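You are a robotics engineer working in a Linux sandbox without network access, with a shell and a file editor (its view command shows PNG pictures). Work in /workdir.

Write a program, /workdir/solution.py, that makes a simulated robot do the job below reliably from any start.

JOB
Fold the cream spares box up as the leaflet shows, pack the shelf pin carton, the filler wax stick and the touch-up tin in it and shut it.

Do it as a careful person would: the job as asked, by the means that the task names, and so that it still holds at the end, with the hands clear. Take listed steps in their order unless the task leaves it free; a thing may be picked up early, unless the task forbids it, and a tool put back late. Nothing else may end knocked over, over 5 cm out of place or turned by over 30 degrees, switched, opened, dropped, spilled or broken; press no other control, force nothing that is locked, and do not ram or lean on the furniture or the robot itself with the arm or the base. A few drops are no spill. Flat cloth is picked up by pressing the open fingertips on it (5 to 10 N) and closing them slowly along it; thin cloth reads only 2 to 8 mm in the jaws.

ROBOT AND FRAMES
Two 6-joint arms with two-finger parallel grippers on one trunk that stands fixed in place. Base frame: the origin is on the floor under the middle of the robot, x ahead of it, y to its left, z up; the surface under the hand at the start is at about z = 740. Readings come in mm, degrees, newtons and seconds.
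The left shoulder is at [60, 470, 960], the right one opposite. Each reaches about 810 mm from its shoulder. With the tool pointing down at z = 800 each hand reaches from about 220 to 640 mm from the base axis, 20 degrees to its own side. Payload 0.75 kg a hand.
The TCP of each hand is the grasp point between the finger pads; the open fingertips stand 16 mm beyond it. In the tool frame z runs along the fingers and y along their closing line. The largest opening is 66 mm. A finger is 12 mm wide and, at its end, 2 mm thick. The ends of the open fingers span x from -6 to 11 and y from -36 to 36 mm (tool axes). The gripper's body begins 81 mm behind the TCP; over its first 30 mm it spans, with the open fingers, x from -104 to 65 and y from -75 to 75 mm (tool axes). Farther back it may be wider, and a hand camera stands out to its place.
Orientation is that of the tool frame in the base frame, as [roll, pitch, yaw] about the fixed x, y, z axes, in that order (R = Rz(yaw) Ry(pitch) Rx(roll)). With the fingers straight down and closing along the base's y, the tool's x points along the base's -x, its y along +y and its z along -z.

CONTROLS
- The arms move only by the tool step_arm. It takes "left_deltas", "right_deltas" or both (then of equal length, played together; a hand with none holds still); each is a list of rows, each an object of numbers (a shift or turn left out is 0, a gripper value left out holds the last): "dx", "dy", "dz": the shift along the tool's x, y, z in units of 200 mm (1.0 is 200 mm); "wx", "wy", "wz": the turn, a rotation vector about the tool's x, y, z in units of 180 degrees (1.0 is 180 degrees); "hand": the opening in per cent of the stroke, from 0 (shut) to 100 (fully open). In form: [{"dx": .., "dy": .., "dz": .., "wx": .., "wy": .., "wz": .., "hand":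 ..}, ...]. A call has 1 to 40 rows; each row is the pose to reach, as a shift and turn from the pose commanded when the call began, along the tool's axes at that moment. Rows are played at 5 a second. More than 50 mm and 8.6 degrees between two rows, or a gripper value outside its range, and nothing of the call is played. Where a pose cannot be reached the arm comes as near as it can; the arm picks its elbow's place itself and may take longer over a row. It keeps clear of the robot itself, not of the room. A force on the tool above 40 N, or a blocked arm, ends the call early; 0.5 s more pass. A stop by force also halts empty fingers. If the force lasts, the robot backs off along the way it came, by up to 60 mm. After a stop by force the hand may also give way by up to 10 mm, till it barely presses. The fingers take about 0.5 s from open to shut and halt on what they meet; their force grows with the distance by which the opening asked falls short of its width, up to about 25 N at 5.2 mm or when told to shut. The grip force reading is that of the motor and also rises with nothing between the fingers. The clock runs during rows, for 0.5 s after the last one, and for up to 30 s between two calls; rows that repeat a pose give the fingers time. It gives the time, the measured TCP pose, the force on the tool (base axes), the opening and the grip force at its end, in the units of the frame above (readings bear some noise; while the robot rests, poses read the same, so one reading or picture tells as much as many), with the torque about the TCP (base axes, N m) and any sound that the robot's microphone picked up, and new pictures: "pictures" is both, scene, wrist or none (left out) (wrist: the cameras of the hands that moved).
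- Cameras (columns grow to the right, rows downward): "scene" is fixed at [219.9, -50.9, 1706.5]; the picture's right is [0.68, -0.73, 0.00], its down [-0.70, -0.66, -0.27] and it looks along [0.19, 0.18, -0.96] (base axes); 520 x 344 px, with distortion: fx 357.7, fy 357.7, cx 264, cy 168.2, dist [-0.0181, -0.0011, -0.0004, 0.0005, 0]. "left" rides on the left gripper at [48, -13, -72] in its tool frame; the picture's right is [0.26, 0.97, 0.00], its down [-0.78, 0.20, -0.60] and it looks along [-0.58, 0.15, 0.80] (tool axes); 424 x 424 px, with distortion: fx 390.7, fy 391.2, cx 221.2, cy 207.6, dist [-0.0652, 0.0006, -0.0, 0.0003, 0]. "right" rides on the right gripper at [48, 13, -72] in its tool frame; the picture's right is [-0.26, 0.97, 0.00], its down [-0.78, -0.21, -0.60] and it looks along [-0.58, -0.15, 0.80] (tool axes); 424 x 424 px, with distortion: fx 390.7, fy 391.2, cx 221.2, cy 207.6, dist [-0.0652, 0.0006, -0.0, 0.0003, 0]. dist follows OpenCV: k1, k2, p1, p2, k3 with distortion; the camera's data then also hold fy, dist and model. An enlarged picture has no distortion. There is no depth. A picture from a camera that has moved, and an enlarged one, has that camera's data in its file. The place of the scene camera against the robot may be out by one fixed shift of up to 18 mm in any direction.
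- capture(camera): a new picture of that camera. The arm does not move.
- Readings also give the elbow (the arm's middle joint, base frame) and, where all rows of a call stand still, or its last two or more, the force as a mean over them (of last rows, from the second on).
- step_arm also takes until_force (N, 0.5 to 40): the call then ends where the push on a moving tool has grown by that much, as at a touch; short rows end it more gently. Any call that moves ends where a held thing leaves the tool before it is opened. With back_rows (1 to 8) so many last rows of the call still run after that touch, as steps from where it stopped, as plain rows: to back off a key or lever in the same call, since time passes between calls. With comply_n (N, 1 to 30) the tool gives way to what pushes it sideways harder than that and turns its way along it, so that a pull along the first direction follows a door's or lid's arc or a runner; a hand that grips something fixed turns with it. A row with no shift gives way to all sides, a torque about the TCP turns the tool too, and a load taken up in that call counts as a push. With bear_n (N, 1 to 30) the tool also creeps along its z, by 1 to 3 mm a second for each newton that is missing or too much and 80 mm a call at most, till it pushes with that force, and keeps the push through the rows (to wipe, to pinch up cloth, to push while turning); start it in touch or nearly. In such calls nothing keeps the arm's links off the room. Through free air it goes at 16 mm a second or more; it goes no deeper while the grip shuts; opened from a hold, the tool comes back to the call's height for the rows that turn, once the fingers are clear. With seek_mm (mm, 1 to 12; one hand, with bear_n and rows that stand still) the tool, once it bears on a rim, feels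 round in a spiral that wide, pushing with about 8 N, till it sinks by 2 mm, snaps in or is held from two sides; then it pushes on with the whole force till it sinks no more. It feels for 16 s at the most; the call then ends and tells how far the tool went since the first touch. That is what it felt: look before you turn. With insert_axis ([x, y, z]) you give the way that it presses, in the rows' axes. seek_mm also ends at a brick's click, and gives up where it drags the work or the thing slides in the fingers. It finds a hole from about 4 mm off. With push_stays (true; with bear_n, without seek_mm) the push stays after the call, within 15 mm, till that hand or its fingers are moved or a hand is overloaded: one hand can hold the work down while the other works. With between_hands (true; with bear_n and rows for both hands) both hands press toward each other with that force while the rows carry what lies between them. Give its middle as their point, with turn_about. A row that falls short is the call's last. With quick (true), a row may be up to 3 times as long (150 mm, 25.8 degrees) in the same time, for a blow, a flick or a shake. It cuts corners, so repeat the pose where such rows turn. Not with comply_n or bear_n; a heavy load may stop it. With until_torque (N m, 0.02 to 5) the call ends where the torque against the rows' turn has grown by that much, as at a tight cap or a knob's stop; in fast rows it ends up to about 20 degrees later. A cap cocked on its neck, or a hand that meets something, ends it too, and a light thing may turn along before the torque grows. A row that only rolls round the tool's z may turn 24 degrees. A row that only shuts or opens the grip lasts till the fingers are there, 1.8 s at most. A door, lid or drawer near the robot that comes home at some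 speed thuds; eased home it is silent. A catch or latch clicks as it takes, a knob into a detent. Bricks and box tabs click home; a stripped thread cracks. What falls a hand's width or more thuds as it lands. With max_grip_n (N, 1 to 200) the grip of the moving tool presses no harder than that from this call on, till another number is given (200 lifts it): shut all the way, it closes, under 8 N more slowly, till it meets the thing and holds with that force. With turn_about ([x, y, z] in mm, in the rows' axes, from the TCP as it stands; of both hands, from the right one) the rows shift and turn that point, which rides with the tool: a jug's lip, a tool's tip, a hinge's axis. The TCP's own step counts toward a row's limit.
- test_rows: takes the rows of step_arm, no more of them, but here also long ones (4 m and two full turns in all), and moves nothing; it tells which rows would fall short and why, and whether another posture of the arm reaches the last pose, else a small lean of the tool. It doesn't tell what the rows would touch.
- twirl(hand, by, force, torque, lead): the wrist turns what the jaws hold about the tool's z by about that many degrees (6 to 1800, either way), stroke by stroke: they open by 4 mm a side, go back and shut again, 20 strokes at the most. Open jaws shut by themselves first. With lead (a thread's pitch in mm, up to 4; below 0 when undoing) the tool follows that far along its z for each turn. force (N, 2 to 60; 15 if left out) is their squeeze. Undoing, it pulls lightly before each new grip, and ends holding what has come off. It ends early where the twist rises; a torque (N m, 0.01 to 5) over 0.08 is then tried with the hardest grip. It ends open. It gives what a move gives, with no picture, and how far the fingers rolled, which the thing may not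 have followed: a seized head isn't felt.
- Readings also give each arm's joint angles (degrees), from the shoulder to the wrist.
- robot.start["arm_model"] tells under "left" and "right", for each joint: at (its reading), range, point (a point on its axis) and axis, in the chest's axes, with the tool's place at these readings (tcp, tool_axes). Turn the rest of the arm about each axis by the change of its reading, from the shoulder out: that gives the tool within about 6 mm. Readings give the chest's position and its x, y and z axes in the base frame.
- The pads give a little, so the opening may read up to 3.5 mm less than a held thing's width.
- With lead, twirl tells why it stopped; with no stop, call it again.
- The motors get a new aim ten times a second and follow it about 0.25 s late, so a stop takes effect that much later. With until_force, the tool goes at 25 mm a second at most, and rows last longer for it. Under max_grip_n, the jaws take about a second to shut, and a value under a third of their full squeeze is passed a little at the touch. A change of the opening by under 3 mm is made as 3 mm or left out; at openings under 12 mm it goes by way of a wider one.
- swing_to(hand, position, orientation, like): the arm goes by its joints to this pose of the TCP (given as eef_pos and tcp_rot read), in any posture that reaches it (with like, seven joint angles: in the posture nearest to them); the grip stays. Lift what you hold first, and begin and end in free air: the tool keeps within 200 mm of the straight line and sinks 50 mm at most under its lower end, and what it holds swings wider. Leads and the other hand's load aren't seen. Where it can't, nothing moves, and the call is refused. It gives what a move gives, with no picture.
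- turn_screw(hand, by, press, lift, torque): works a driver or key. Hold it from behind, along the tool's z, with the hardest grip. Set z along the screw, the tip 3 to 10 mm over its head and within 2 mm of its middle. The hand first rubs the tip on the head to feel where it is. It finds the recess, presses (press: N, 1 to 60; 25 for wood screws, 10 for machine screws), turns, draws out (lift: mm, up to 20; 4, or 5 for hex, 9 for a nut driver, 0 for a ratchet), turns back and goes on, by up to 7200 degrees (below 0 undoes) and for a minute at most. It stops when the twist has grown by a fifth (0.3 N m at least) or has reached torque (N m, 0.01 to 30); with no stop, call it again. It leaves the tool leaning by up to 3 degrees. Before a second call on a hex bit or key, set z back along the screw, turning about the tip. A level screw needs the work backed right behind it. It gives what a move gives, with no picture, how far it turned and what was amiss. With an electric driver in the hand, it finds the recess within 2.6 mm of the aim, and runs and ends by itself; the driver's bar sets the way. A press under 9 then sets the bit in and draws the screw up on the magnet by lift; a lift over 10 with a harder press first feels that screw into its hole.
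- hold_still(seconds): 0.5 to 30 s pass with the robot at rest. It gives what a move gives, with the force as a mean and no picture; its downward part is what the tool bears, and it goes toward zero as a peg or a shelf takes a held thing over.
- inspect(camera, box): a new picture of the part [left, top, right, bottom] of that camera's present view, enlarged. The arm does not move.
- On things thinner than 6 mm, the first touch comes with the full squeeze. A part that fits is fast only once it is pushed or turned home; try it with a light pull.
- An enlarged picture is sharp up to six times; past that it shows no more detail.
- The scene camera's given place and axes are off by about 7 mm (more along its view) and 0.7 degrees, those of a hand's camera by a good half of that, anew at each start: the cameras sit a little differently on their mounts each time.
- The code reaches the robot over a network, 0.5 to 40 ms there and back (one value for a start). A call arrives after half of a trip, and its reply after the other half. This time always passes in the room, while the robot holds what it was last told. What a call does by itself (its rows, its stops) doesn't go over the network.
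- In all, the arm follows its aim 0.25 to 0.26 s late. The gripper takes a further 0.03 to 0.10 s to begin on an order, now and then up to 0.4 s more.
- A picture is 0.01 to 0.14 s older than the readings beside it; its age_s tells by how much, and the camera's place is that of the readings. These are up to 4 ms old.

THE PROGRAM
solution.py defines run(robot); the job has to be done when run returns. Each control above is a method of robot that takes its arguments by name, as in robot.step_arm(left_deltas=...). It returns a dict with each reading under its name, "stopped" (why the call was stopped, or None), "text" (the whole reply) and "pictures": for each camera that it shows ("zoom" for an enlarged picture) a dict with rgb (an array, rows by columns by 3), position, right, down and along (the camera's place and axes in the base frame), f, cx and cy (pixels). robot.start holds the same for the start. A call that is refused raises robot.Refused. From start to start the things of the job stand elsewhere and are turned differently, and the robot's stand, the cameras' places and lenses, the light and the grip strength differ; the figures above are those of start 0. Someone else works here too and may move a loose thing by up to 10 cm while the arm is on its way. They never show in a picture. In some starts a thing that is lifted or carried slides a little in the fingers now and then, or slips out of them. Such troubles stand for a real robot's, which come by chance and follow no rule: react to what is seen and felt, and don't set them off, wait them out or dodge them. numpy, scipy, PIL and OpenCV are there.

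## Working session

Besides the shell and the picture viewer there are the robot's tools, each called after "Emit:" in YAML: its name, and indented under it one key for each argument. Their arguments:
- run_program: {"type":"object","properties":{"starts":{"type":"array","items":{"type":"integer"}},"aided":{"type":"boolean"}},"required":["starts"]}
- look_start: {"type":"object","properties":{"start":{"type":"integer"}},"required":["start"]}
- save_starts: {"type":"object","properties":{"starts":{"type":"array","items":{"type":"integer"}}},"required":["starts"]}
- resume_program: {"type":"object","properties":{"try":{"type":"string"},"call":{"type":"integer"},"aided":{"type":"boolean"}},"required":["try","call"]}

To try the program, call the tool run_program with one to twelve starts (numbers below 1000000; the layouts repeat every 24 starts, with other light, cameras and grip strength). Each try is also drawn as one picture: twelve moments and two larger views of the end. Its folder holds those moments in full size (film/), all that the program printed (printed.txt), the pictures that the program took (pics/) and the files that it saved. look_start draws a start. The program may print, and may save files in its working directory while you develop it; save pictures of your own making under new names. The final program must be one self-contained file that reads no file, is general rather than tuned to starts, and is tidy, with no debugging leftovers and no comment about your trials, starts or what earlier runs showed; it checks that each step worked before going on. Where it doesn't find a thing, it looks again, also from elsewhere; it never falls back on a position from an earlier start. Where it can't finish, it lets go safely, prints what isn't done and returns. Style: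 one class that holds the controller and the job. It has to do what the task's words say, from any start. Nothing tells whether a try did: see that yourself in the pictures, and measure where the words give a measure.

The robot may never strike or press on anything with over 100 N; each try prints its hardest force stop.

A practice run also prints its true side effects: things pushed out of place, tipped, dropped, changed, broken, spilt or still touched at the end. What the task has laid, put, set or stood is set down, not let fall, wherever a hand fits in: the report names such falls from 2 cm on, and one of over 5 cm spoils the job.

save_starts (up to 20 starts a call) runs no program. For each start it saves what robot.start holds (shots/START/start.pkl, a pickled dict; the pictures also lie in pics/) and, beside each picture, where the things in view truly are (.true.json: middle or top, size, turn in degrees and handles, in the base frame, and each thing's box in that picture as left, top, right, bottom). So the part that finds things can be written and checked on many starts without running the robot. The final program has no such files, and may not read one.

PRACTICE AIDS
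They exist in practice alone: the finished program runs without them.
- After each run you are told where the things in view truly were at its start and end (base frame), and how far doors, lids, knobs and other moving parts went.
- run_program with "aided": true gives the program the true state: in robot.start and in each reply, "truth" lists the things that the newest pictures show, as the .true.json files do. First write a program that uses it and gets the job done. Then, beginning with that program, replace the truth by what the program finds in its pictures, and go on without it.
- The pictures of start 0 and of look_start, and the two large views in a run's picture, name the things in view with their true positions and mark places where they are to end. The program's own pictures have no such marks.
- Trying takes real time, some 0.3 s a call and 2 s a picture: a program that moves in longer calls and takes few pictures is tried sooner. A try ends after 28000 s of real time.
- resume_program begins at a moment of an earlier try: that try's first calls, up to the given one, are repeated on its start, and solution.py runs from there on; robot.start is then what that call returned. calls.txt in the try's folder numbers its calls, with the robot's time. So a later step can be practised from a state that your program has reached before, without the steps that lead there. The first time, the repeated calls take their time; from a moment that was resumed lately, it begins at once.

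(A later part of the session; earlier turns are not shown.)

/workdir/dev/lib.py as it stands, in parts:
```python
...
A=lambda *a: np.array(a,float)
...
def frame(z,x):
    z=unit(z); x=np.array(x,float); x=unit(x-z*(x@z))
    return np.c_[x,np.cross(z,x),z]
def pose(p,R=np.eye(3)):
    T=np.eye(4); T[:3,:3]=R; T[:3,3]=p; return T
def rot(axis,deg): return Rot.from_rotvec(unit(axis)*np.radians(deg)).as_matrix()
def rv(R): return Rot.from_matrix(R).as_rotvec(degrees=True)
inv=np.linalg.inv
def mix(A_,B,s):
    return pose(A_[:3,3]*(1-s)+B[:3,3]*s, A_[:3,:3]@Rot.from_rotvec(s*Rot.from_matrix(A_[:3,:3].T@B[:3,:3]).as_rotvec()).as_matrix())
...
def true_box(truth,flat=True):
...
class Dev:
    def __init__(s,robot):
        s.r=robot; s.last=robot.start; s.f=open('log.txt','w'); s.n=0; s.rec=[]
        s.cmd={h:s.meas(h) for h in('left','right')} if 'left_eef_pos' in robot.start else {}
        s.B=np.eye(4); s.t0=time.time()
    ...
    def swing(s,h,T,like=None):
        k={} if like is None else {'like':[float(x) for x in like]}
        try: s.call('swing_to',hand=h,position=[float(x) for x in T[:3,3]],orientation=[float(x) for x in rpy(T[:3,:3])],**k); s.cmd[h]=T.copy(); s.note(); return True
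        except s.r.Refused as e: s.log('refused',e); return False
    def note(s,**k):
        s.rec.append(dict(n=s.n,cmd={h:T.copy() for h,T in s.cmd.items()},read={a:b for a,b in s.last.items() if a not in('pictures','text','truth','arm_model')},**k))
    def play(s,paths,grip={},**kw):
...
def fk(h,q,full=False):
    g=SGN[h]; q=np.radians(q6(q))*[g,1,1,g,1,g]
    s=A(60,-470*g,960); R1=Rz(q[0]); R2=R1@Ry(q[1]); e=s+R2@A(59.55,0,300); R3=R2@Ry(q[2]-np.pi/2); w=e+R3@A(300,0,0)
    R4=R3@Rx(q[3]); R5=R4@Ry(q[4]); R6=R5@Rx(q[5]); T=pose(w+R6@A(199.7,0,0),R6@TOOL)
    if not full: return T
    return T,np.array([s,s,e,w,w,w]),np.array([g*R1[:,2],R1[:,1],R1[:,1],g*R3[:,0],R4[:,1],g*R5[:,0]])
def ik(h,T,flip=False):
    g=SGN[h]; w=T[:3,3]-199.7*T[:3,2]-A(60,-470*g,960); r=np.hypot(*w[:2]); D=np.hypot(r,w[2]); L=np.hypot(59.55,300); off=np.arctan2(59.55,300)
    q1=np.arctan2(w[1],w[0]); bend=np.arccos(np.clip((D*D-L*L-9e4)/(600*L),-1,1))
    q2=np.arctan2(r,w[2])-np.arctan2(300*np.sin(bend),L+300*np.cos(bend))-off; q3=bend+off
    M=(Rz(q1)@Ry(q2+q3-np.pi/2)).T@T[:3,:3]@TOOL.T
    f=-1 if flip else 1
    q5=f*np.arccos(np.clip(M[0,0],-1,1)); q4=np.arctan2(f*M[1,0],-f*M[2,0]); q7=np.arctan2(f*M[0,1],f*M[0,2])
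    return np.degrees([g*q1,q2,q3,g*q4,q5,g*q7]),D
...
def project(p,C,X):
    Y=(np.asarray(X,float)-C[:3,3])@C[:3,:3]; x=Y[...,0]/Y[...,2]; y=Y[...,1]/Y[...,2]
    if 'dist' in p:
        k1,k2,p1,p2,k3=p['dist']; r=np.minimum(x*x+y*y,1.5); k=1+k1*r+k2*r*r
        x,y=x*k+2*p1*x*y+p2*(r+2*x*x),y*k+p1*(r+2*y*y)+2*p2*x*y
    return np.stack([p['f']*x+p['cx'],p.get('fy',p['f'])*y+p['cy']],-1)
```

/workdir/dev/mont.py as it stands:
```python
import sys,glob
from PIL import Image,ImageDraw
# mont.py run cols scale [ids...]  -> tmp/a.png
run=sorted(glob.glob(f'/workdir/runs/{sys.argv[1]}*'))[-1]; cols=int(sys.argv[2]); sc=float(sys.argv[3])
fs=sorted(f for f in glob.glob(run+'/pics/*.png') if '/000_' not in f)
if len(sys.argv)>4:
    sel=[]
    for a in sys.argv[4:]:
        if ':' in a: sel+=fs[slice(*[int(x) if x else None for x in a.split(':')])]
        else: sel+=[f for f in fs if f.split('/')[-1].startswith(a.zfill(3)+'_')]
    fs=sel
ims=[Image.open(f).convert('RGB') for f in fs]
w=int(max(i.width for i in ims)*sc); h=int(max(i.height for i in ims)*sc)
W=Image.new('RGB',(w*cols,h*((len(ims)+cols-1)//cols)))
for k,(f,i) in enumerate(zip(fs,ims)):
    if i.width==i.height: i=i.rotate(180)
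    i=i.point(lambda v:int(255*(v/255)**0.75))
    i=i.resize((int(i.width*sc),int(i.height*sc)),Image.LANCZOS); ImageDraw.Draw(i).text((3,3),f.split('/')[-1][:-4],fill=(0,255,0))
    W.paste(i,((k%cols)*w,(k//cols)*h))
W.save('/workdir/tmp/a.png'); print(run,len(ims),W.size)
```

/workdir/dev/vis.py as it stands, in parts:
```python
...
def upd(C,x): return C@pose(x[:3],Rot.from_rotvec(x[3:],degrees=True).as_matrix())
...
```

```bash
cd /workdir; cat >> dev/lib.py <<'E'
def torque(h,q):
    T,P,Ax=fk(h,q,True); tau=np.zeros(6)
    for m,c,n in((0.75,(T@A(-12,0,-125,1))[:3],6),(0.75,(P[2]+P[3])/2,3),(0.8,P[1]*.3+P[2]*.7,2)):
        for j in range(n): tau[j]+=Ax[j]@np.cross(c-P[j],[0,0,-9.81*m])/1000
    return tau
def mpose(read,h): return pose(read[h+'_eef_pos'],Rot.from_euler('xyz',read[h+'_tcp_rot'],degrees=True).as_matrix())
def jtorque(read,h):
    T,P,Ax=fk(h,read[h+'_joint angles'],True); F=np.array(read[h+'_force']); M=np.array(read[h+'_wrist_torque'])
    return np.array([Ax[j]@(np.cross((T[:3,3]-P[j])/1000,F)+M) for j in range(6)])
E
cat > tmp/t.py <<'E'
import sys; sys.path.insert(0,'/workdir/dev')
from lib import *
np.set_printoptions(precision=3,suppress=True,linewidth=220)
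for st in (18,15,16):
  rec=pickle.load(open(f'runs/006_start{st}/rec.pkl','rb')); h='left'
  D=[];G=[];J=[];S=[]; prev=rec[0]['cmd'][h]
  for r in rec:
    if r.get('cam')!=h: continue
    c=r['cmd'][h]; q=ik(h,mpose(r['read'],h))[0]; qc=ik(h,c)[0]
    D.append(q-qc); G.append(torque(h,q)); J.append(jtorque(r['read'],h)); S.append(np.clip((qc-ik(h,mix(prev,c,.8))[0])/1,-1,1)); prev=c
  D,G,J,S=map(np.array,(D,G,J,S))
  for j in range(6):
    X=np.c_[G[:,j],J[:,j],np.ones(len(D))]; c=np.linalg.lstsq(X,D[:,j],rcond=1e-6)[0]
    X2=np.c_[G[:,j],S[:,j],np.ones(len(D))]; c2=np.linalg.lstsq(X2,D[:,j],rcond=1e-6)[0]
    print(st,j,c,(D[:,j]-X@c).std().round(3),'|',c2,(D[:,j]-X2@c2).std().round(3),D[:,j].std().round(3))
E
python3 tmp/t.py
```

```text
18 0 [0.    0.15  0.005] 0.203 | [ 0.    -0.178 -0.001] 0.14 0.218
18 1 [-0.281 -0.02   2.861] 0.532 | [ 0.132 -0.695  0.215] 0.32 0.61
18 2 [ 0.396  0.19  -0.617] 0.421 | [ 0.201 -0.46  -0.021] 0.358 0.59
18 3 [ 1.095  0.    -0.04 ] 0.228 | [ 0.977 -0.043 -0.041] 0.225 0.287
18 4 [ 1.643  0.05  -0.083] 0.274 | [ 0.774 -0.132 -0.025] 0.257 0.309
18 5 [-0.223  5.598  0.034] 0.29 | [-3.592 -0.411 -0.007] 0.273 0.515
15 0 [0.    0.209 0.011] 0.264 | [ 0.    -0.261  0.033] 0.123 0.281
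15 1 [-0.263  0.311  2.461] 0.549 | [ 0.13  -0.711  0.103] 0.25 0.633
15 2 [ 0.265  0.204 -0.17 ] 0.298 | [ 0.207 -0.477  0.009] 0.266 0.541
15 3 [ 1.266 -0.037 -0.069] 0.228 | [ 0.762 -0.111 -0.092] 0.213 0.292
15 4 [ 0.421 -0.036 -0.041] 0.18 | [ 0.418 -0.075 -0.05 ] 0.172 0.199
15 5 [0.062 3.678 0.1  ] 0.258 | [-0.618 -0.304  0.075] 0.239 0.39
16 0 [ 0.     0.238 -0.017] 0.241 | [ 0.    -0.242 -0.012] 0.149 0.27
16 1 [-0.065 -0.079  1.45 ] 0.62 | [ 0.29  -0.772 -0.823] 0.189 0.628
16 2 [ 0.247  0.245 -0.317] 0.282 | [ 0.07  -0.528  0.25 ] 0.309 0.602
16 3 [1.307 0.013 0.017] 0.185 | [ 1.022 -0.112  0.019] 0.157 0.275
16 4 [ 0.568 -0.091  0.042] 0.254 | [ 0.425 -0.175  0.046] 0.235 0.299
16 5 [0.545 5.281 0.071] 0.251 | [ 0.648 -0.348  0.03 ] 0.226 0.409
```

```bash
cd /workdir; cat > tmp/cal3.py <<'E'
import sys; sys.path.insert(0,'/workdir/dev')
from vis import *
from scipy.optimize import least_squares
np.set_printoptions(precision=2,suppress=True,linewidth=220)
res=pickle.load(open('tmp/cal1.pkl','rb')); tiles=[]; cams={}
for (st,h),out in res.items():
    out=[o for o in out if o['info']['inl']>0.95*o['info']['n'] and o['info']['n']>150]
    for o in out:
        o['T']=mpose(o['read'],h); o['q']=ik(h,o['T'])[0]; o['M']=inv(o['T'])@o['Cr']
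    def f(x):
        r=[]
        for o in out:
            Tp=pose([x[12],x[13],0],rot([0,0,1],x[14]))@fk(h,o['q']+x[:6]); Cp=upd(Tp@o['M'],x[6:12]); D=inv(Tp)@o['C']@inv(Cp)@Tp
            r.append(np.r_[D[:3,3],rv(D[:3,:3])*4])
        return np.r_[np.ravel(r),x[:6]/3,x[6:9]/6,x[9:12]/.4,x[12:14]/.5,x[14]/.1]
    s=least_squares(f,np.zeros(15),loss='soft_l1'); M=upd(out[0]['M'],s.x[6:12]); print(st,h,M[:3,3],out[0]['M'][:3,3])
    rec=pickle.load(open(f'runs/006_start{st}/rec.pkl','rb')); ps=[r['pic'] for r in rec if r.get('cam')==h]
    im=np.mean([p['rgb'] for p in ps],0).astype(np.float32); col=[]; cams[st,h]=(M,ps[0],im)
    for y in (-33,33):
        X,Z=np.meshgrid(np.arange(-25,25,.2),np.arange(-25,25,.2)); uv=project(ps[0],M,np.stack([X,0*X+y,Z],-1)).astype(np.float32)
        t=np.clip(cv2.remap(im,uv[...,0],uv[...,1],cv2.INTER_LINEAR)*2.2,0,255).astype(np.uint8)
        for k in (-6,0,6): t[:,125+k*5]=(255,0,0)
        for k in (0,16): t[125+k*5]=(255,0,0)
        col.append(t)
    tiles.append(np.vstack(col))
cv2.imwrite('tmp/a.png',np.hstack(tiles)[...,::-1]); pickle.dump(cams,open('tmp/cams.pkl','wb'))
E
python3 tmp/cal3.py
```

```text
18 left [ 45.45 -13.42 -65.86] [ 49.11 -12.45 -73.53]
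18 right [ 52.09   5.52 -71.51] [ 48.2   11.49 -73.14]
15 left [ 40.17 -11.67 -62.67] [ 49.19 -12.31 -73.2 ]
15 right [ 46.78  12.53 -75.2 ] [ 48.23  11.17 -73.13]
16 left [ 48.33  -5.36 -72.41] [ 49.12 -12.41 -73.36]
16 right [ 43.9   14.19 -71.84] [ 48.09  11.87 -73.33]
```

View /workdir/tmp/a.png

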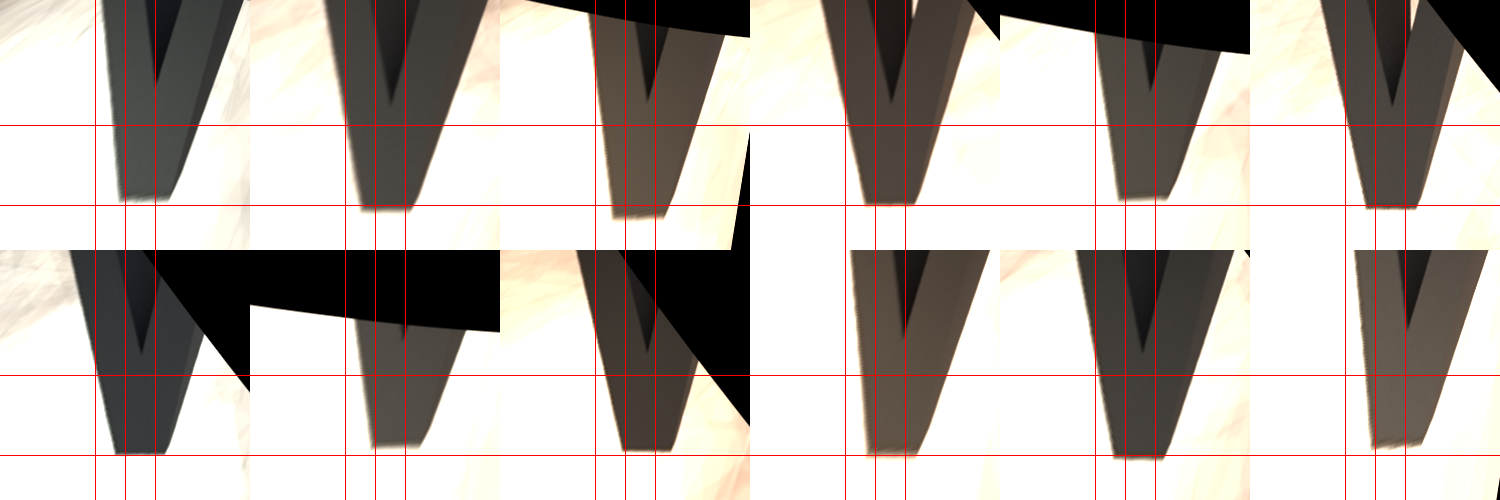

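```bash
cd /workdir; cat > tmp/cal4.py <<'E'
import sys; sys.path.insert(0,'/workdir/dev')
from vis import *
from scipy.optimize import least_squares
np.set_printoptions(precision=2,suppress=True,linewidth=220)
res=pickle.load(open('tmp/cal1.pkl','rb')); cams=pickle.load(open('tmp/cams.pkl','rb'))
def model(m):
    x0,x1,zt,y0,sx,sy,ty,sy2=m; P=[];T=[];N=[]
    for g in (-1,1):
        for d in np.linspace(1,22,8):
            P.append([x0-sx*d,g*(y0+sy*d),zt-d]); T.append([-sx,g*sy,-1]); N.append([-1,0,0])
        for x in np.linspace(x0+1.5,x1-1.5,5):
            P.append([x,g*y0,zt]); T.append([1,0,0]); N.append([0,0,1])
        for d in np.linspace(2,22,8):
            P.append([x1+sx*d,g*(y0+ty+sy2*d),zt-d]); T.append([sx,g*sy2,-1]); N.append([0,g,0])
    return np.array(P),np.array(T),np.array(N)
m0=A(-2,8,15.7,33,.25,.05,1,.25); data={}
for key,out in res.items():
    st,h=key
    out=[o for o in out if o['info']['inl']>0.95*o['info']['n'] and o['info']['n']>150]
    for o in out: o['T']=mpose(o['read'],h); o['q']=ik(h,o['T'])[0]; o['M']=inv(o['T'])@o['Cr']
    def f(x):
        r=[]
        for o in out:
            Tp=pose([x[12],x[13],0],rot([0,0,1],x[14]))@fk(h,o['q']+x[:6]); Cp=upd(Tp@o['M'],x[6:12]); D=inv(Tp)@o['C']@inv(Cp)@Tp
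            r.append(np.r_[D[:3,3],rv(D[:3,:3])*4]*1.5)
        return np.r_[np.ravel(r),x[:6]/3,x[6:9]/6,x[9:12]/.4,x[12:14]/.5,x[14]/.1]
    s=least_squares(f,np.zeros(15),loss='soft_l1'); cov=inv(s.jac.T@s.jac)[6:12,6:12]
    data[key]=(out[0]['M'],s.x[6:12],np.linalg.cholesky(inv(cov)).T); print(key,np.sqrt(np.diag(cov)))
X=np.r_[m0,np.ravel([d[1] for d in data.values()])]
for it,rng in enumerate((10,5,3)):
    obs={}; P,T,N=model(X[:8])
    for i,key in enumerate(data):
        _,p,im=cams[key]; M=upd(data[key][0],X[8+6*i:14+6*i]); g=cv2.GaussianBlur(im[...,1],(0,0),.8)
        uv=project(p,M,P); t=project(p,M,P+T*.1)-uv; n=np.c_[-t[:,1],t[:,0]]; n/=np.linalg.norm(n,axis=1)[:,None]; n*=np.sign(((project(p,M,P+N*.1)-uv)*n).sum(1))[:,None]
        s=np.arange(-rng,rng,.25); q=uv[:,None]+s[None,:,None]*n[:,None]; v=map_coordinates(g,[q[...,1],q[...,0]],order=3,mode='nearest'); d=np.gradient(v,axis=1); k=d.argmax(1)
        obs[key]=(uv+s[k][:,None]*n,n*((d.max(1)>3)&(uv>4).all(1)&(uv<419).all(1))[:,None])
    def F(X,show=False):
        P,_,_=model(X[:8]); r=[(X[:8]-m0)/A(2,2,2,2,.2,.2,1,.2)]
        for i,key in enumerate(data):
            x=X[8+6*i:14+6*i]; M=upd(data[key][0],x); e=((project(cams[key][1],M,P)-obs[key][0])*obs[key][1]).sum(1); r+=[e/.5,data[key][2]@(x-data[key][1])]
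            if show: print(key,np.median(abs(e)).round(2),abs(e).max().round(2),x-data[key][1],x[3:],np.linalg.norm(r[-1]).round(1))
        return np.concatenate(r)
    X=least_squares(F,X,loss='soft_l1').x
print(X[:8].round(3).tolist()); F(X,True)
E
python3 tmp/cal4.py
```

```text
(18, 'left') [0.42 0.24 0.34 0.05 0.24 0.32]
(18, 'right') [0.51 0.3  0.36 0.06 0.29 0.38]
(15, 'left') [0.38 0.24 0.31 0.05 0.24 0.32]
(15, 'right') [0.45 0.27 0.35 0.06 0.24 0.32]
(16, 'left') [0.42 0.26 0.36 0.05 0.24 0.33]
(16, 'right') [0.42 0.25 0.35 0.05 0.25 0.33]
[-2.176, 8.046, 16.516, 33.158, 0.264, 0.052, 1.095, 0.225]
(18, 'left') 0.25 0.81 [-0.39 -0.11  0.25  0.01  0.34 -0.49] [ 0.05  0.33 -0.47] 1.8
(18, 'right') 0.08 0.54 [-0.17 -0.02 -0.03  0.01 -0.2   0.26] [0.25 0.08 0.43] 1.9
(15, 'left') 0.25 1.02 [-0.53  0.33 -0.06 -0.01  0.03 -0.09] [-0.48  0.1  -0.03] 2.6
(15, 'right') 0.21 0.53 [ 0.58 -0.03 -0.04 -0.   -0.37  0.55] [-0.04 -0.39  0.49] 1.8
(16, 'left') 0.07 0.28 [ 0.18 -0.09 -0.1   0.    0.03 -0.03] [ 0.08  0.13 -0.02] 1.2
(16, 'right') 0.23 0.76 [-0.31  0.12  0.01 -0.02 -0.07  0.13] [-0.28  0.08  0.17] 1.9
```

```bash
cd /workdir
cat > dev/core.py <<'E'
import cv2
import numpy as np
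from scipy.ndimage import map_coordinates
from scipy.optimize import least_squares
from scipy.spatial.transform import Rotation

inv = np.linalg.inv
norm = np.linalg.norm
SIDE = {"left": -1, "right": 1}
TABLE = 740.0
CARD = 2.8
X, Y, Z = np.eye(3)


def vec(*values):
    return np.array(values, float)


def unit(v):
    return np.asarray(v, float) / norm(v)


def turn(axis, degrees):
    x, y, z = unit(axis)
    k = np.array([[0, -z, y], [z, 0, -x], [-y, x, 0]])
    a = np.radians(degrees)
    return np.eye(3) + np.sin(a) * k + (1 - np.cos(a)) * k @ k


def rotvec(matrix):
    return Rotation.from_matrix(matrix).as_rotvec(degrees=True)


def axes(z, x):
    """The rotation with this z axis whose x axis lies nearest to x."""
    z = unit(z)
    x = unit(np.asarray(x, float) - z * np.dot(x, z))
    return np.c_[x, np.cross(z, x), z]


def pose(position=(0, 0, 0), rotation=np.eye(3)):
    t = np.eye(4)
    t[:3, :3], t[:3, 3] = rotation, position
    return t


def apply(t, points):
    return np.asarray(points, float) @ t[:3, :3].T + t[:3, 3]


def nudge(t, step):
    """t shifted (mm) and turned (degrees) in its own axes."""
    return t @ pose(step[:3], Rotation.from_rotvec(step[3:], degrees=True).as_matrix())


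def blend(a, b, share):
    spin = Rotation.from_rotvec(share * rotvec(a[:3, :3].T @ b[:3, :3]), degrees=True)
    return pose(a[:3, 3] + share * (b[:3, 3] - a[:3, 3]), a[:3, :3] @ spin.as_matrix())


# ---- arm
TIP = pose((2.95, 0, 16.5))
FLANGE = np.array([[0, 0, 1], [0, 1, 0], [-1, 0, 0.0]])
UPPER, FORE, HAND = vec(59.55, 0, 300), 300.0, 199.7
JOINT_LOW = vec(-175, -104, 2, -175, -105, -175)
JOINT_HIGH = vec(175, 70, 178, 175, 126, 175)
SAG = vec(0, 0.15, 0.2, 0.9, 0.55, 0)
STICTION = vec(0.23, 0.72, 0.49, 0.1, 0.13, 0.35)


def shoulder(hand):
    return vec(60, -470 * SIDE[hand], 960)


def linkage(hand, joints):
    """The TCP's pose, and a point and the axis of each joint."""
    g = SIDE[hand]
    s = shoulder(hand)
    r1 = turn(Z, g * joints[0])
    r2 = r1 @ turn(Y, joints[1])
    r3 = r2 @ turn(Y, joints[2] - 90)
    r4 = r3 @ turn(X, g * joints[3])
    r5 = r4 @ turn(Y, joints[4])
    r6 = r5 @ turn(X, g * joints[5])
    elbow = s + r2 @ UPPER
    wrist = elbow + FORE * r3[:, 0]
    return (pose(wrist + HAND * r6[:, 0], r6 @ FLANGE),
            np.array([s, s, elbow, wrist, wrist, wrist]),
            np.array([g * Z, r1[:, 1], r1[:, 1], g * r3[:, 0], r4[:, 1], g * r5[:, 0]]))


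def forward(hand, joints):
    return linkage(hand, joints)[0]


def stretch(hand, tcp):
    return norm(tcp[:3, 3] - HAND * tcp[:3, 2] - shoulder(hand))


def solve(hand, tcp, near=None):
    """Joint angles for a TCP pose: the wrist posture nearest to near, else bent forward."""
    g = SIDE[hand]
    w = tcp[:3, 3] - HAND * tcp[:3, 2] - shoulder(hand)
    upper, crank = norm(UPPER), np.arctan2(UPPER[0], UPPER[2])
    bend = np.arccos(np.clip((w @ w - upper ** 2 - FORE ** 2) / (2 * upper * FORE), -1, 1))
    lean = np.arctan2(norm(w[:2]), w[2]) - np.arctan2(FORE * np.sin(bend), upper + FORE * np.cos(bend))
    q1, q2, q3 = np.degrees([np.arctan2(w[1], w[0]), lean - crank, bend + crank])
    m = (turn(Z, q1) @ turn(Y, q2 + q3 - 90)).T @ tcp[:3, :3] @ FLANGE.T
    options = [np.r_[g * q1, q2, q3, np.degrees([g * np.arctan2(f * m[1, 0], -f * m[2, 0]),
                                                 f * np.arccos(np.clip(m[0, 0], -1, 1)),
                                                 g * np.arctan2(f * m[0, 1], f * m[0, 2])])] for f in (1, -1)]
    if near is None:
        return options[0]
    return min(options, key=lambda q: norm((q - near + 180) % 360 - 180))


def sag(hand, joints):
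    """How far the arm's weight bends each joint from its aim."""
    tcp, points, joint_axes = linkage(hand, joints)
    torque = np.zeros(6)
    for mass, centre, count in ((0.75, apply(tcp, (-12, 0, -125)), 6), (0.75, (points[2] + points[3]) / 2, 3),
                                (0.8, 0.3 * points[1] + 0.7 * points[2], 2)):
        torque[:count] += (joint_axes * np.cross(centre - points, -9.81e-3 * mass * Z)).sum(1)[:count]
    return SAG * torque


# ---- blank
HALF_OUTLINE = [
    (5.5, -106), (9, -109.5), (10.7, -115), (91, -115), (91, -113.3), (115.5, -111.5), (140.3, -97.5), (140.3, -61),
    (136.5, -57.5), (136.5, -55.6), (155.5, -55.6), (155.5, -51.6), (220.7, -48.4), (220.7, -38.7), (223.7, -37),
    (223.7, -19.7), (220.7, -18), (220.7, 18), (223.7, 19.7), (223.7, 37), (220.7, 38.7), (220.7, 48.4), (155.5, 51.6),
    (155.5, 55.6), (136.5, 55.6), (136.5, 57.5), (140.3, 61), (140.3, 97.5), (115.5, 111.5), (91, 113.3), (91, 119.5),
    (100, 123.5), (108, 129.5), (116.5, 138), (125, 149), (134.4, 162.5), (134.4, 195.3), (83, 213.5), (83, 220.3),
    (77.8, 220.3), (77.8, 253), (76.5, 261), (71.5, 269), (64, 273.8), (56, 275.2)]
OUTLINE = np.array(HALF_OUTLINE + [(-u, v) for u, v in HALF_OUTLINE[::-1]])
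SLOTS = [np.array([(u - 2.3, v - 11.3), (u - 2.3, v + 11.3), (u + 2.3, v + 11.3), (u + 2.3, v - 11.3)])
         for u in (-87, 87) for v in (-28.3, 28.3)]


def edge_samples(polygons, height, step=3.0):
    """Rows of (point, tangent, direction toward the dark side) along the polygons' longer edges."""
    rows = []
    for polygon in polygons:
        for a, b in zip(polygon, np.roll(polygon, -1, 0)):
            length = norm(b - a)
            if length < 7 or abs(a[0]) > 222:
                continue
            t = (b - a) / length
            count = max(int((length - 2) / step), 1)
            for s in 1.5 + (np.arange(count) + 0.5) / count * (length - 3):
                rows.append([[*(a + s * t), height], [*t, 0], [t[1], -t[0], 0]])
    return np.array(rows)


BLANK_EDGES = edge_samples([OUTLINE] + SLOTS, CARD)


def finger_corner(opening, finger, depth, across, outer):
    """A point on one of a finger's four long edges, depth mm behind its end, in the tool frame."""
    return vec(2.95 + across * (5.1 + 0.264 * depth),
               finger * (opening / 2 + 0.16 + (1.1 + 0.225 * depth if outer else 0.052 * depth)), 16.5 - depth)


def finger_edges(opening):
    rows = []
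    for finger in (-1, 1):
        for across, outer, dark in ((-1, False, X), (1, True, -finger * Y)):
            for depth in np.linspace(2, 22, 8):
                point = finger_corner(opening, finger, depth, across, outer)
                rows.append([point, unit(finger_corner(opening, finger, 0, across, outer) - point), dark])
        rows += [[finger_corner(opening, finger, 0, across, False), X, -Z] for across in np.linspace(-0.7, 0.7, 5)]
    return np.array(rows)


# ---- pictures
def camera_pose(picture):
    return pose(picture["position"], axes(picture["along"], picture["right"]))


def project(picture, camera, points):
    local = apply(inv(camera), points)
    depth = np.maximum(local[..., 2], 1.0)
    x, y = local[..., 0] / depth, local[..., 1] / depth
    if "dist" in picture:
        k1, k2, p1, p2, _ = picture["dist"]
        r = np.minimum(x * x + y * y, 1.5)
        gain = 1 + k1 * r + k2 * r * r
        xy, xx, yy = np.clip([x * y, x * x, y * y], -1.5, 1.5)
        x, y = x * gain + 2 * p1 * xy + p2 * (r + 2 * xx), y * gain + p1 * (r + 2 * yy) + 2 * p2 * xy
    return np.stack([picture["f"] * x + picture["cx"], picture.get("fy", picture["f"]) * y + picture["cy"]], -1)


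def sample(image, pixels, **options):
    return map_coordinates(image, [pixels[..., 1], pixels[..., 0]], **{"order": 1, "mode": "nearest", **options})


def grey(picture, blur=0.8):
    return cv2.GaussianBlur(picture["rgb"][..., 1].astype(np.float32), (0, 0), blur)


def split_level(values):
    """Otsu's threshold, and the contrast between its two classes."""
    level, _ = cv2.threshold(values.astype(np.uint8).reshape(-1, 1), 0, 255, cv2.THRESH_OTSU)
    bright = values > level + 1
    if bright.all() or not bright.any():
        return level, 0.0
    return level, values[bright].mean() - values[~bright].mean()


def find_edges(picture, image, camera, edges, reach, least, hidden=None):
    """For each edge sample: the nearest strong bright-to-dark step, its normal and whether there is one."""
    at = project(picture, camera, edges[:, 0])
    along = project(picture, camera, edges[:, 0] + 0.2 * edges[:, 1]) - at
    normal = np.c_[-along[:, 1], along[:, 0]] / (norm(along, axis=1)[:, None] + 1e-9)
    normal *= np.sign(((project(picture, camera, edges[:, 0] + 0.2 * edges[:, 2]) - at) * normal).sum(1))[:, None]
    offsets = np.arange(-reach - 1.5, reach + 1.51, 0.5)
    lines = at[:, None] + offsets[None, :, None] * normal[:, None]
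    values = sample(image, lines)
    drop, offsets = values[:, :-2] - values[:, 2:], offsets[1:-1]
    hidden = np.zeros(image.shape, np.uint8) if hidden is None else hidden.astype(np.uint8)
    usable = np.where(sample(hidden, lines, order=0, mode="constant", cval=1)[:, 1:-1] > 0, 0, drop)
    row = np.arange(len(edges))
    k = np.clip((usable * (1 - 0.5 * abs(offsets) / (reach + 1))).argmax(1), 2, len(offsets) - 3)
    k += np.stack([drop[row, k - 1], drop[row, k], drop[row, k + 1]], 1).argmax(1) - 1
    a, b, c = drop[row, k - 1], drop[row, k], drop[row, k + 1]
    shift = offsets[k] + 0.5 * np.clip(0.5 * (a - c) / (a - 2 * b + c - 1e-6), -1, 1)
    inside = (at > 3).all(1) & (at < np.array(image.shape[::-1]) - 4).all(1)
    return at + shift[:, None] * normal, normal, inside & (usable[row, k] > least) & (b >= a) & (b >= c)


def refine_camera(picture, camera, edges, hidden, reaches):
    """Camera pose fitted to the edges, its information matrix, and how many and what share of them agree."""
    image = grey(picture)
    _, contrast = split_level(image[~hidden])
    information, error = np.zeros((6, 6)), np.zeros(0)
    for reach in reaches:
        target, normal, ok = find_edges(picture, image, camera, edges, reach, 0.12 * contrast, hidden)
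        if ok.sum() < 20:
            return camera, information, 0, 0.0

        def misfit(c):
            return ((project(picture, c, edges[ok, 0]) - target[ok]) * normal[ok]).sum(1)

        for i in range(4):
            error = misfit(camera)
            slope = np.stack([(misfit(nudge(camera, 0.01 * e)) - error) / 0.01 for e in np.eye(6)], 1)
            weight = 1 / (1 + (error / max(reach / (3 + 2 * i), 0.4)) ** 2)
            information = slope.T @ (slope * weight[:, None])
            camera = nudge(camera, -np.linalg.solve(information + 0.02 * np.eye(6), slope.T @ (weight * error)))
    return camera, information, int((abs(error) < 1).sum()), float((abs(error) < 1).mean())


def aim_camera(picture, camera, hidden):
    """The camera turned so that the flat blank's shape covers what is bright in the picture."""
    image = grey(picture)
    level, _ = split_level(image[~hidden])
    seen = np.where(hidden, 0, np.where(image > level, 1, -1)).astype(np.float32)
    seen = cv2.resize(seen, None, fx=0.25, fy=0.25, interpolation=cv2.INTER_AREA)
    margin, best = 24, -np.inf
    outline = edge_samples([OUTLINE], CARD)[:, 0]
    for _ in range(2):
        for rolled in [nudge(camera, vec(0, 0, 0, 0, 0, roll)) for roll in (-6, -3, 0, 3, 6)]:
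            shape = -np.ones(np.add(seen.shape, 2 * margin), np.float32)
            pixels = np.clip(project(picture, rolled, outline) / 4 + margin, -2000, 2000)
            cv2.fillPoly(shape, [pixels.round().astype(np.int32)], 1)
            _, score, _, at = cv2.minMaxLoc(cv2.matchTemplate(shape, seen, cv2.TM_CCORR))
            if score > best:
                pan, tilt = np.degrees(4 * (np.array(at) - margin) / picture["f"])
                best, camera = score, nudge(rolled, vec(0, 0, 0, -tilt, pan, 0))
    return camera


def top_view(picture, camera, frame, low, high, step):
    """The picture laid out on the xy plane of frame: rows run along its y, columns along its x."""
    x, y = np.meshgrid(np.arange(low[0], high[0], step), np.arange(low[1], high[1], step))
    pixels = project(picture, camera, apply(frame, np.stack([x, y, 0 * x], -1))).astype(np.float32)
    return cv2.remap(picture["rgb"], pixels[..., 0], pixels[..., 1], cv2.INTER_LINEAR)


class Failed(Exception):
    """A step of the job did not work."""


class Core:
    def __init__(self, robot):
        self.robot = robot
        self.readings = robot.start
        self.aim = {hand: self.read_tcp(hand) for hand in SIDE}
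        self.offset = {hand: np.zeros(6) for hand in SIDE}
        self.goal = {hand: self.aim[hand] @ TIP for hand in SIDE}
        self.drag = {hand: np.zeros(6) for hand in SIDE}
        self.mount = {}
        self.scene_fix = np.eye(4)
        self.box = np.eye(4)

    def log(self, *a):
        pass

    # ---- readings
    def call(self, control, **arguments):
        reply = getattr(self.robot, control)(**arguments)
        if "left_eef_pos" in reply:
            self.readings = reply
        return reply

    def read_tcp(self, hand):
        rotation = Rotation.from_euler("xyz", self.readings[hand + "_tcp_rot"], degrees=True)
        return pose(self.readings[hand + "_eef_pos"], rotation.as_matrix())

    def joints(self, hand):
        return solve(hand, self.read_tcp(hand), np.delete(self.readings[hand + "_joint angles"], 2))

    def tcp(self, hand):
        return forward(hand, self.joints(hand) + self.offset[hand])

    def tip(self, hand):
        """Where the fingertips truly are, in the box's frame."""
        return inv(self.box) @ self.tcp(hand) @ TIP

    def opening(self, hand):
        return self.readings[hand + "_gripper_width"]

    def look(self, camera, window=None):
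        if window is None:
            return self.call("capture", camera=camera)["pictures"][camera]
        return self.call("inspect", camera=camera, box=[int(v) for v in window])["pictures"]["zoom"]

    # ---- motion
    def swing(self, hand, tip):
        """By the joints to a fingertip pose in the base frame."""
        joints = solve(hand, tip @ inv(TIP))
        aim = forward(hand, joints - self.offset[hand] - sag(hand, joints))
        self.call("swing_to", hand=hand, position=aim[:3, 3].tolist(), like=np.insert(joints, 2, 0).tolist(),
                  orientation=Rotation.from_matrix(aim[:3, :3]).as_euler("xyz", degrees=True).tolist())
        self.aim[hand], self.goal[hand], self.drag[hand] = aim, tip, np.zeros(6)

    def park_pose(self, hand):
        return pose((330, -430 * SIDE[hand], 980), axes(-Z, -X))

    # ---- finding the blank
    def find_blank(self):
        picture = self.look("scene")
        camera = self.scene_fix @ camera_pose(picture)
        step, low, high, half = 4.0, vec(-200, -700), vec(950, 700), 80
        view = top_view(picture, camera, pose((0, 0, TABLE + CARD)), low, high, step)[..., 1].astype(np.float32)
        best = -np.inf
        for yaw in range(-180, 180, 3):
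            shape = np.zeros((2 * half + 1, 2 * half + 1), np.float32)
            cv2.fillPoly(shape, [(OUTLINE @ turn(Z, yaw)[:2, :2].T / step + half).round().astype(np.int32)], 1)
            rim = cv2.dilate(shape, np.ones((9, 9))) - shape
            band = shape - cv2.erode(shape, np.ones((9, 9)))
            _, score, _, at = cv2.minMaxLoc(cv2.matchTemplate(view, band / band.sum() - rim / rim.sum(), cv2.TM_CCORR))
            if score > best:
                best, self.box = score, pose((*(low + step * (np.array(at) + half)), TABLE), turn(Z, yaw))
        self.log("blank", best, self.box[:3, 3], rotvec(self.box[:3, :3]))
        return picture

    def survey_poses(self, hand):
        """Fingertip poses from which this hand's camera sees the blank from well-spread directions."""
        g = SIDE[hand]
        for heading, roll, pitch, u, v, distance in ((5, -18, 0, 30, 40, 330), (10, 20, 12, 60, 20, 250),
                                                     (55, 0, -20, 50, 30, 340), (70, -28, 12, 50, 60, 260),
                                                     (95, 28, 10, 50, 30, 330), (135, 0, 0, 40, 60, 280)):
            for ease in np.linspace(1, 0, 6):
                rotation = turn(Z, g * heading) @ turn(X, g * roll * ease) @ turn(Y, -pitch * ease) @ axes(-Z, -X)
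                camera = pose(rotation=rotation) @ inv(TIP) @ self.mount[hand]
                target = apply(self.box, (g * (u + 90 * (1 - ease)), v, 0))
                tip = pose(target - distance * camera[:3, 2] - camera[:3, 3], rotation)
                tip[0, 3] = np.clip(tip[0, 3], 250, 540)
                tip[2, 3] = max(tip[2, 3], TABLE + 90)
                joints = solve(hand, tip @ inv(TIP))
                if 230 < stretch(hand, tip @ inv(TIP)) < 585 and 20 < joints[4] < 120 and abs(joints[5]) < 170:
                    yield tip
                    break

    def calibrate(self):
        """Finds the joints' offsets, the cameras' mounts and the blank's place from pictures of the blank."""
        views, brightest = [], {}
        for hand in SIDE:
            shots = []
            for tip in list(self.survey_poses(hand)):
                try:
                    self.swing(hand, tip)
                except self.robot.Refused:
                    continue
                shots.append((self.joints(hand), self.look(hand)))
            self.swing(hand, self.park_pose(hand))
            image = np.max([grey(picture) for _, picture in shots], 0)
            level, _ = split_level(np.concatenate([grey(picture) for _, picture in shots]))
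            hidden = cv2.dilate((image < 0.6 * level).astype(np.uint8), np.ones((9, 9))) > 0
            brightest[hand] = shots[0][1], image
            for joints, picture in shots:
                camera = aim_camera(picture, inv(self.box) @ camera_pose(picture), hidden)
                camera, information, count, share = refine_camera(picture, camera, BLANK_EDGES, hidden,
                                                                  (30, 20, 12, 8, 5, 3, 3))
                self.log(hand, joints, count, share)
                if count > 100 and share > 0.85:
                    spread = inv(information + 1e-6 * np.eye(6)) + np.diag([0.3, 0.3, 0.3, 0.06, 0.06, 0.06]) ** 2
                    views.append((hand, joints, camera, np.linalg.cholesky(inv(spread)).T))
        box, mounts, fingers = self.box, dict(self.mount), {}
        edges = finger_edges(66)

        def adopt(x):
            self.box = nudge(box, vec(x[24], x[25], x[27], 0, 0, x[26]))
            for i, hand in enumerate(SIDE):
                self.offset[hand] = x[12 * i:12 * i + 6].copy()
                self.mount[hand] = nudge(mounts[hand], x[12 * i + 6:12 * i + 12])

        def misfit(x):
            adopt(x)
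            errors = [x / np.r_[np.tile([1.5, 0.5, 0.7, 3, 3, 3, 6, 6, 8, 0.4, 0.4, 0.4], 2), 30, 30, 5, 1.0]]
            for hand, joints, camera, weight in views:
                gap = inv(self.box @ camera) @ forward(hand, joints + self.offset[hand]) @ self.mount[hand]
                errors.append(weight @ np.r_[gap[:3, 3], rotvec(gap[:3, :3])])
            for hand, (target, normal, ok) in fingers.items():
                seen = project(brightest[hand][0], self.mount[hand], edges[:, 0])
                errors.append(((seen - target) * normal).sum(1)[ok] / 1.5)
            return np.concatenate(errors)

        fit = least_squares(misfit, np.zeros(28), loss="soft_l1", f_scale=2)
        for reach in (14, 4):
            adopt(fit.x)
            for hand, (picture, image) in brightest.items():
                fingers[hand] = find_edges(picture, image, self.mount[hand], edges, reach, 10)
            fit = least_squares(misfit, fit.x, loss="soft_l1", f_scale=2)
            self.log("cal", fit.cost, fit.x, [f[2].sum() for f in fingers.values()])
        adopt(fit.x)

    def survey(self):
        for hand in SIDE:
            self.mount[hand] = inv(self.read_tcp(hand)) @ camera_pose(self.robot.start["pictures"][hand])
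        for hand in SIDE:
            self.swing(hand, self.park_pose(hand))
        picture = self.find_blank()
        rough = inv(self.box) @ camera_pose(picture)
        self.calibrate()
        corners = project(picture, rough, BLANK_EDGES[:, 0])
        zoom = self.look("scene", np.r_[np.maximum(corners.min(0) - 8, 0),
                                        np.minimum(corners.max(0) + 8, picture["rgb"].shape[1::-1])])
        self.scene_zoom, self.scene_rough, self.scene_picture = zoom, rough, picture
        self.scene_fix = self.box @ rough @ inv(camera_pose(picture))
E
cat > dev/harness.py <<'E'
import pickle, time, os, glob, traceback
import numpy as np
from lib import true_box
from core import *
SHORT={'back wall':'BW','front wall':'FW','left back ear':'LBE','left front ear':'LFE','right back ear':'RBE','right front ear':'RFE','left inner wall':'LI','right inner wall':'RI','left wall top':'LT','right wall top':'RT','left outer wall':'LO','right outer wall':'RO','lid':'LID','tuck flap':'TUCK','left lid wing':'LW','right lid wing':'RW'}
class Harness:
    """Mixin: logging, checkpoints."""
    def __init__(s,robot):
        s._f=open('log.txt','w'); s._t0=time.time(); s._rec=[]; s.n=0; s._truth=robot.start.get('truth')
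        super().__init__(robot)
        s.resumed=None
        if robot.start.get('clock',0)>0:
            key=s._key(robot.start); fs=sorted(glob.glob(f'/workdir/runs/*/ck_*_{key}.pkl'))
            if not fs:
                st=os.getcwd().split('_start')[-1].split('_')[0]
                al=glob.glob(f'/workdir/runs/*_start{st}*/ck_*.pkl'); fs=sorted(al,key=lambda f:(-round(abs(float(f.split('_')[-2])-robot.start['clock']),0),f))
            s.__dict__.update(pickle.load(open(fs[-1],'rb'))); s.resumed=fs[-1].split('/')[-1].split('_')[2]; s.log('resumed',fs[-1],key)
    def _key(s,r): return f"{r['clock']:.1f}_{round(r['left_eef_pos'][0])}"
    def log(s,*a):
        np.set_printoptions(precision=1,suppress=True,linewidth=250)
        print(f"[{s.n} {s.readings.get('clock',0):.0f}s]",*[round(float(x),2) if isinstance(x,(float,np.floating)) else x for x in a],file=s._f,flush=True)
    def call(s,control,**k):
        try: r=super().call(control,**k)
        except s.robot.Refused as e: s.n+=1; s.log('REFUSED',control,e); raise
        s.n+=1
        if r.get('stopped'): s.log('STOPPED',r['stopped'])
        ex=[l for l in r['text'].split('\n') if not l.startswith(('left_','right_','chest','clock','taken')) and 'times; it has' not in l and 'joints allow' not in l]
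        if ex: s.log('  text:',ex)
        if r.get('truth'): s._truth=r['truth']
        for c,p in (r.get('pictures') or {}).items():
            s._rec.append(dict(n=s.n,cam=k.get('camera',c),pic=p,truth=r.get('truth'),read={a:b for a,b in s.readings.items() if a not in('pictures','text','truth','arm_model')},box=s.box.copy(),offset=dict(s.offset),mount=dict(s.mount),scene_fix=s.scene_fix.copy(),tag=getattr(s,'tag',None)))
        return r
    def truth(s,tag=''):
        t=s._truth
        if not t: return
        ang={SHORT[x['name'][17:]]:x['now'] for x in t if 'now' in x}
        b=[x for x in t if x['name']=='cream spares box']; D=None
        if b: D=inv(s.box)@true_box(t,all(abs(a)<2 for a in ang.values()))
        s.log('TRUTH',tag,' '.join(f'{k}={v:.0f}' for k,v in sorted(ang.items())),*([] if D is None else ['| box err',D[:2,3],rotvec(D[:3,:3])[2],'tilt',b[0]['tilt'],'z',b[0]['centre'][2]]))
        return ang
    def state(s,tag,*hands):
        for h in hands or SIDE:
            T=s.tip(h); G=inv(s.box)@s.goal[h]
            s.log(tag,h[0],'tip',T[:3,3],'err',T[:3,3]-G[:3,3],'rot',rotvec(T[:3,:3]@G[:3,:3].T),'F',s.box[:3,:3].T@s.readings[h+'_force'],'w',s.opening(h))
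    def checkpoint(s,name):
        r=s.call('hold_still',seconds=0.5)
        pickle.dump({k:v for k,v in s.__dict__.items() if not k.startswith('_') and k not in('robot','readings')},open(f'ck_{s.n}_{name}_{s._key(r)}.pkl','wb')); s.log('CHECKPOINT',name,s.n)
    def main(s,f):
        try: f()
        except Exception: s.log(traceback.format_exc())
        pickle.dump(s._rec,open('rec.pkl','wb')); s.log('real time',time.time()-s._t0)
E
cat > dev/motion.py <<'E'
from core import *
def point(heading, elevation, roll=0.0):
    """Tool axes: fingers pointing along heading (degrees from u) and down by elevation; at roll 0 the camera is underneath."""
    return turn(Z, heading) @ turn(Y, elevation - 90) @ axes(-Z, -X) @ turn(Z, roll)
class Motion(Core):
    def play(self, paths, grips=None, **options):
        """Plays fingertip poses (base frame) row by row, allowing for sag and joint friction."""
        grips = grips or {}
        count = max(len(path) for path in paths.values())
        for first in range(0, count, 40):
            rows, ends = {}, {}
            for hand, path in paths.items():
                joints = solve(hand, self.goal[hand] @ inv(TIP), self.joints(hand) + self.offset[hand])
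                drag, rows[hand + "_deltas"] = self.drag[hand], []
                for i in range(first, min(first + 40, count)):
                    tip = path[min(i, len(path) - 1)]
                    before, joints = joints, solve(hand, tip @ inv(TIP), joints)
                    drag = np.clip(drag + 4 * (joints - before), -STICTION, STICTION)
                    aim = forward(hand, joints - self.offset[hand] - sag(hand, joints) + drag)
                    step = inv(self.aim[hand]) @ aim
                    values = np.r_[step[:3, 3] / 200, rotvec(step[:3, :3]) / 180].tolist()
                    row = dict(zip(("dx", "dy", "dz", "wx", "wy", "wz"), values))
                    if hand in grips:
                        row["hand"] = float(np.clip(grips[hand] / 0.66, 0, 100))
                    rows[hand + "_deltas"].append(row)
                    ends[hand] = aim, tip, drag
            reply = self.call("step_arm", **rows, **options)
            for hand, end in ends.items():
                self.aim[hand], self.goal[hand], self.drag[hand] = end
            if reply["stopped"] or "out of reach" in reply["text"]:
                raise Failed("stopped")
        return reply

    def line(self, hand, waypoints, speed=150.0, spin=35.0):
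        """Rows from the last goal through waypoints (box frame) at mm and degrees a second."""
        rows, a = [], self.goal[hand]
        for waypoint in waypoints:
            b = self.box @ waypoint
            seconds = max(norm(b[:3, 3] - a[:3, 3]) / speed, norm(rotvec(a[:3, :3].T @ b[:3, :3])) / spin)
            count = max(int(np.ceil(5 * seconds - 1e-6)), 1)
            rows += [blend(a, b, (i + 1) / count) for i in range(count)]
            a = b
        return rows

    def move(self, hand, *waypoints, speed=150.0, grip=None, **options):
        return self.play({hand: self.line(hand, waypoints, speed)}, None if grip is None else {hand: grip}, **options)

    def at(self, hand):
        return inv(self.box) @ self.goal[hand]

    def shift(self, hand, *step, **options):
        return self.move(hand, pose(step) @ self.at(hand), **options)
E
cat > solution.py <<'E'
import sys; sys.path.insert(0,'/workdir/dev')
from harness import *
from motion import *
class J(Harness,Motion):
    def go(s):
        s.survey(); s.truth(); s.checkpoint('cal')
        h='right'; R=point(135,70,0)
        s.swing(h,s.box@pose((40,0,40),R)); s.state('swing',h)
        s.move(h,pose((40,0,20),R),grip=0); s.state('20',h)
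        for d in [(10,0,0),(3,0,0),(1,0,0),(-1,0,0),(-3,0,0),(-10,0,0),(0,10,0),(0,-3,0),(0,-7,0),(0,0,5),(0,0,-3),(0,0,-12)]:
            s.shift(h,*d,speed=30); s.state(d,h)
        for i in range(9):
            s.shift(h,0,0,-2,speed=30); s.state('down',h)
        s.truth()
        s.checkpoint('held')
        h='left'; R=point(0,50,0)
        s.swing(h,s.box@pose((-235,0,40),R)); s.state('swing',h)
        s.move(h,pose((-230,0,6),R),grip=0); s.state('6',h)
        for i in range(5):
            s.shift(h,0,0,-2,speed=30); s.state('down',h)
        for i in range(8):
            s.shift(h,2,0,0,speed=30); s.state('in',h); s.truth()
        s.look(h); s.truth()
        for i in range(8):
            s.shift(h,0.3,0,3,speed=30); s.state('up',h); s.truth()
        s.look(h); s.truth()
def run(robot):
    j=J(robot); j.main(j.go)
E
```

```text
(no output)
```

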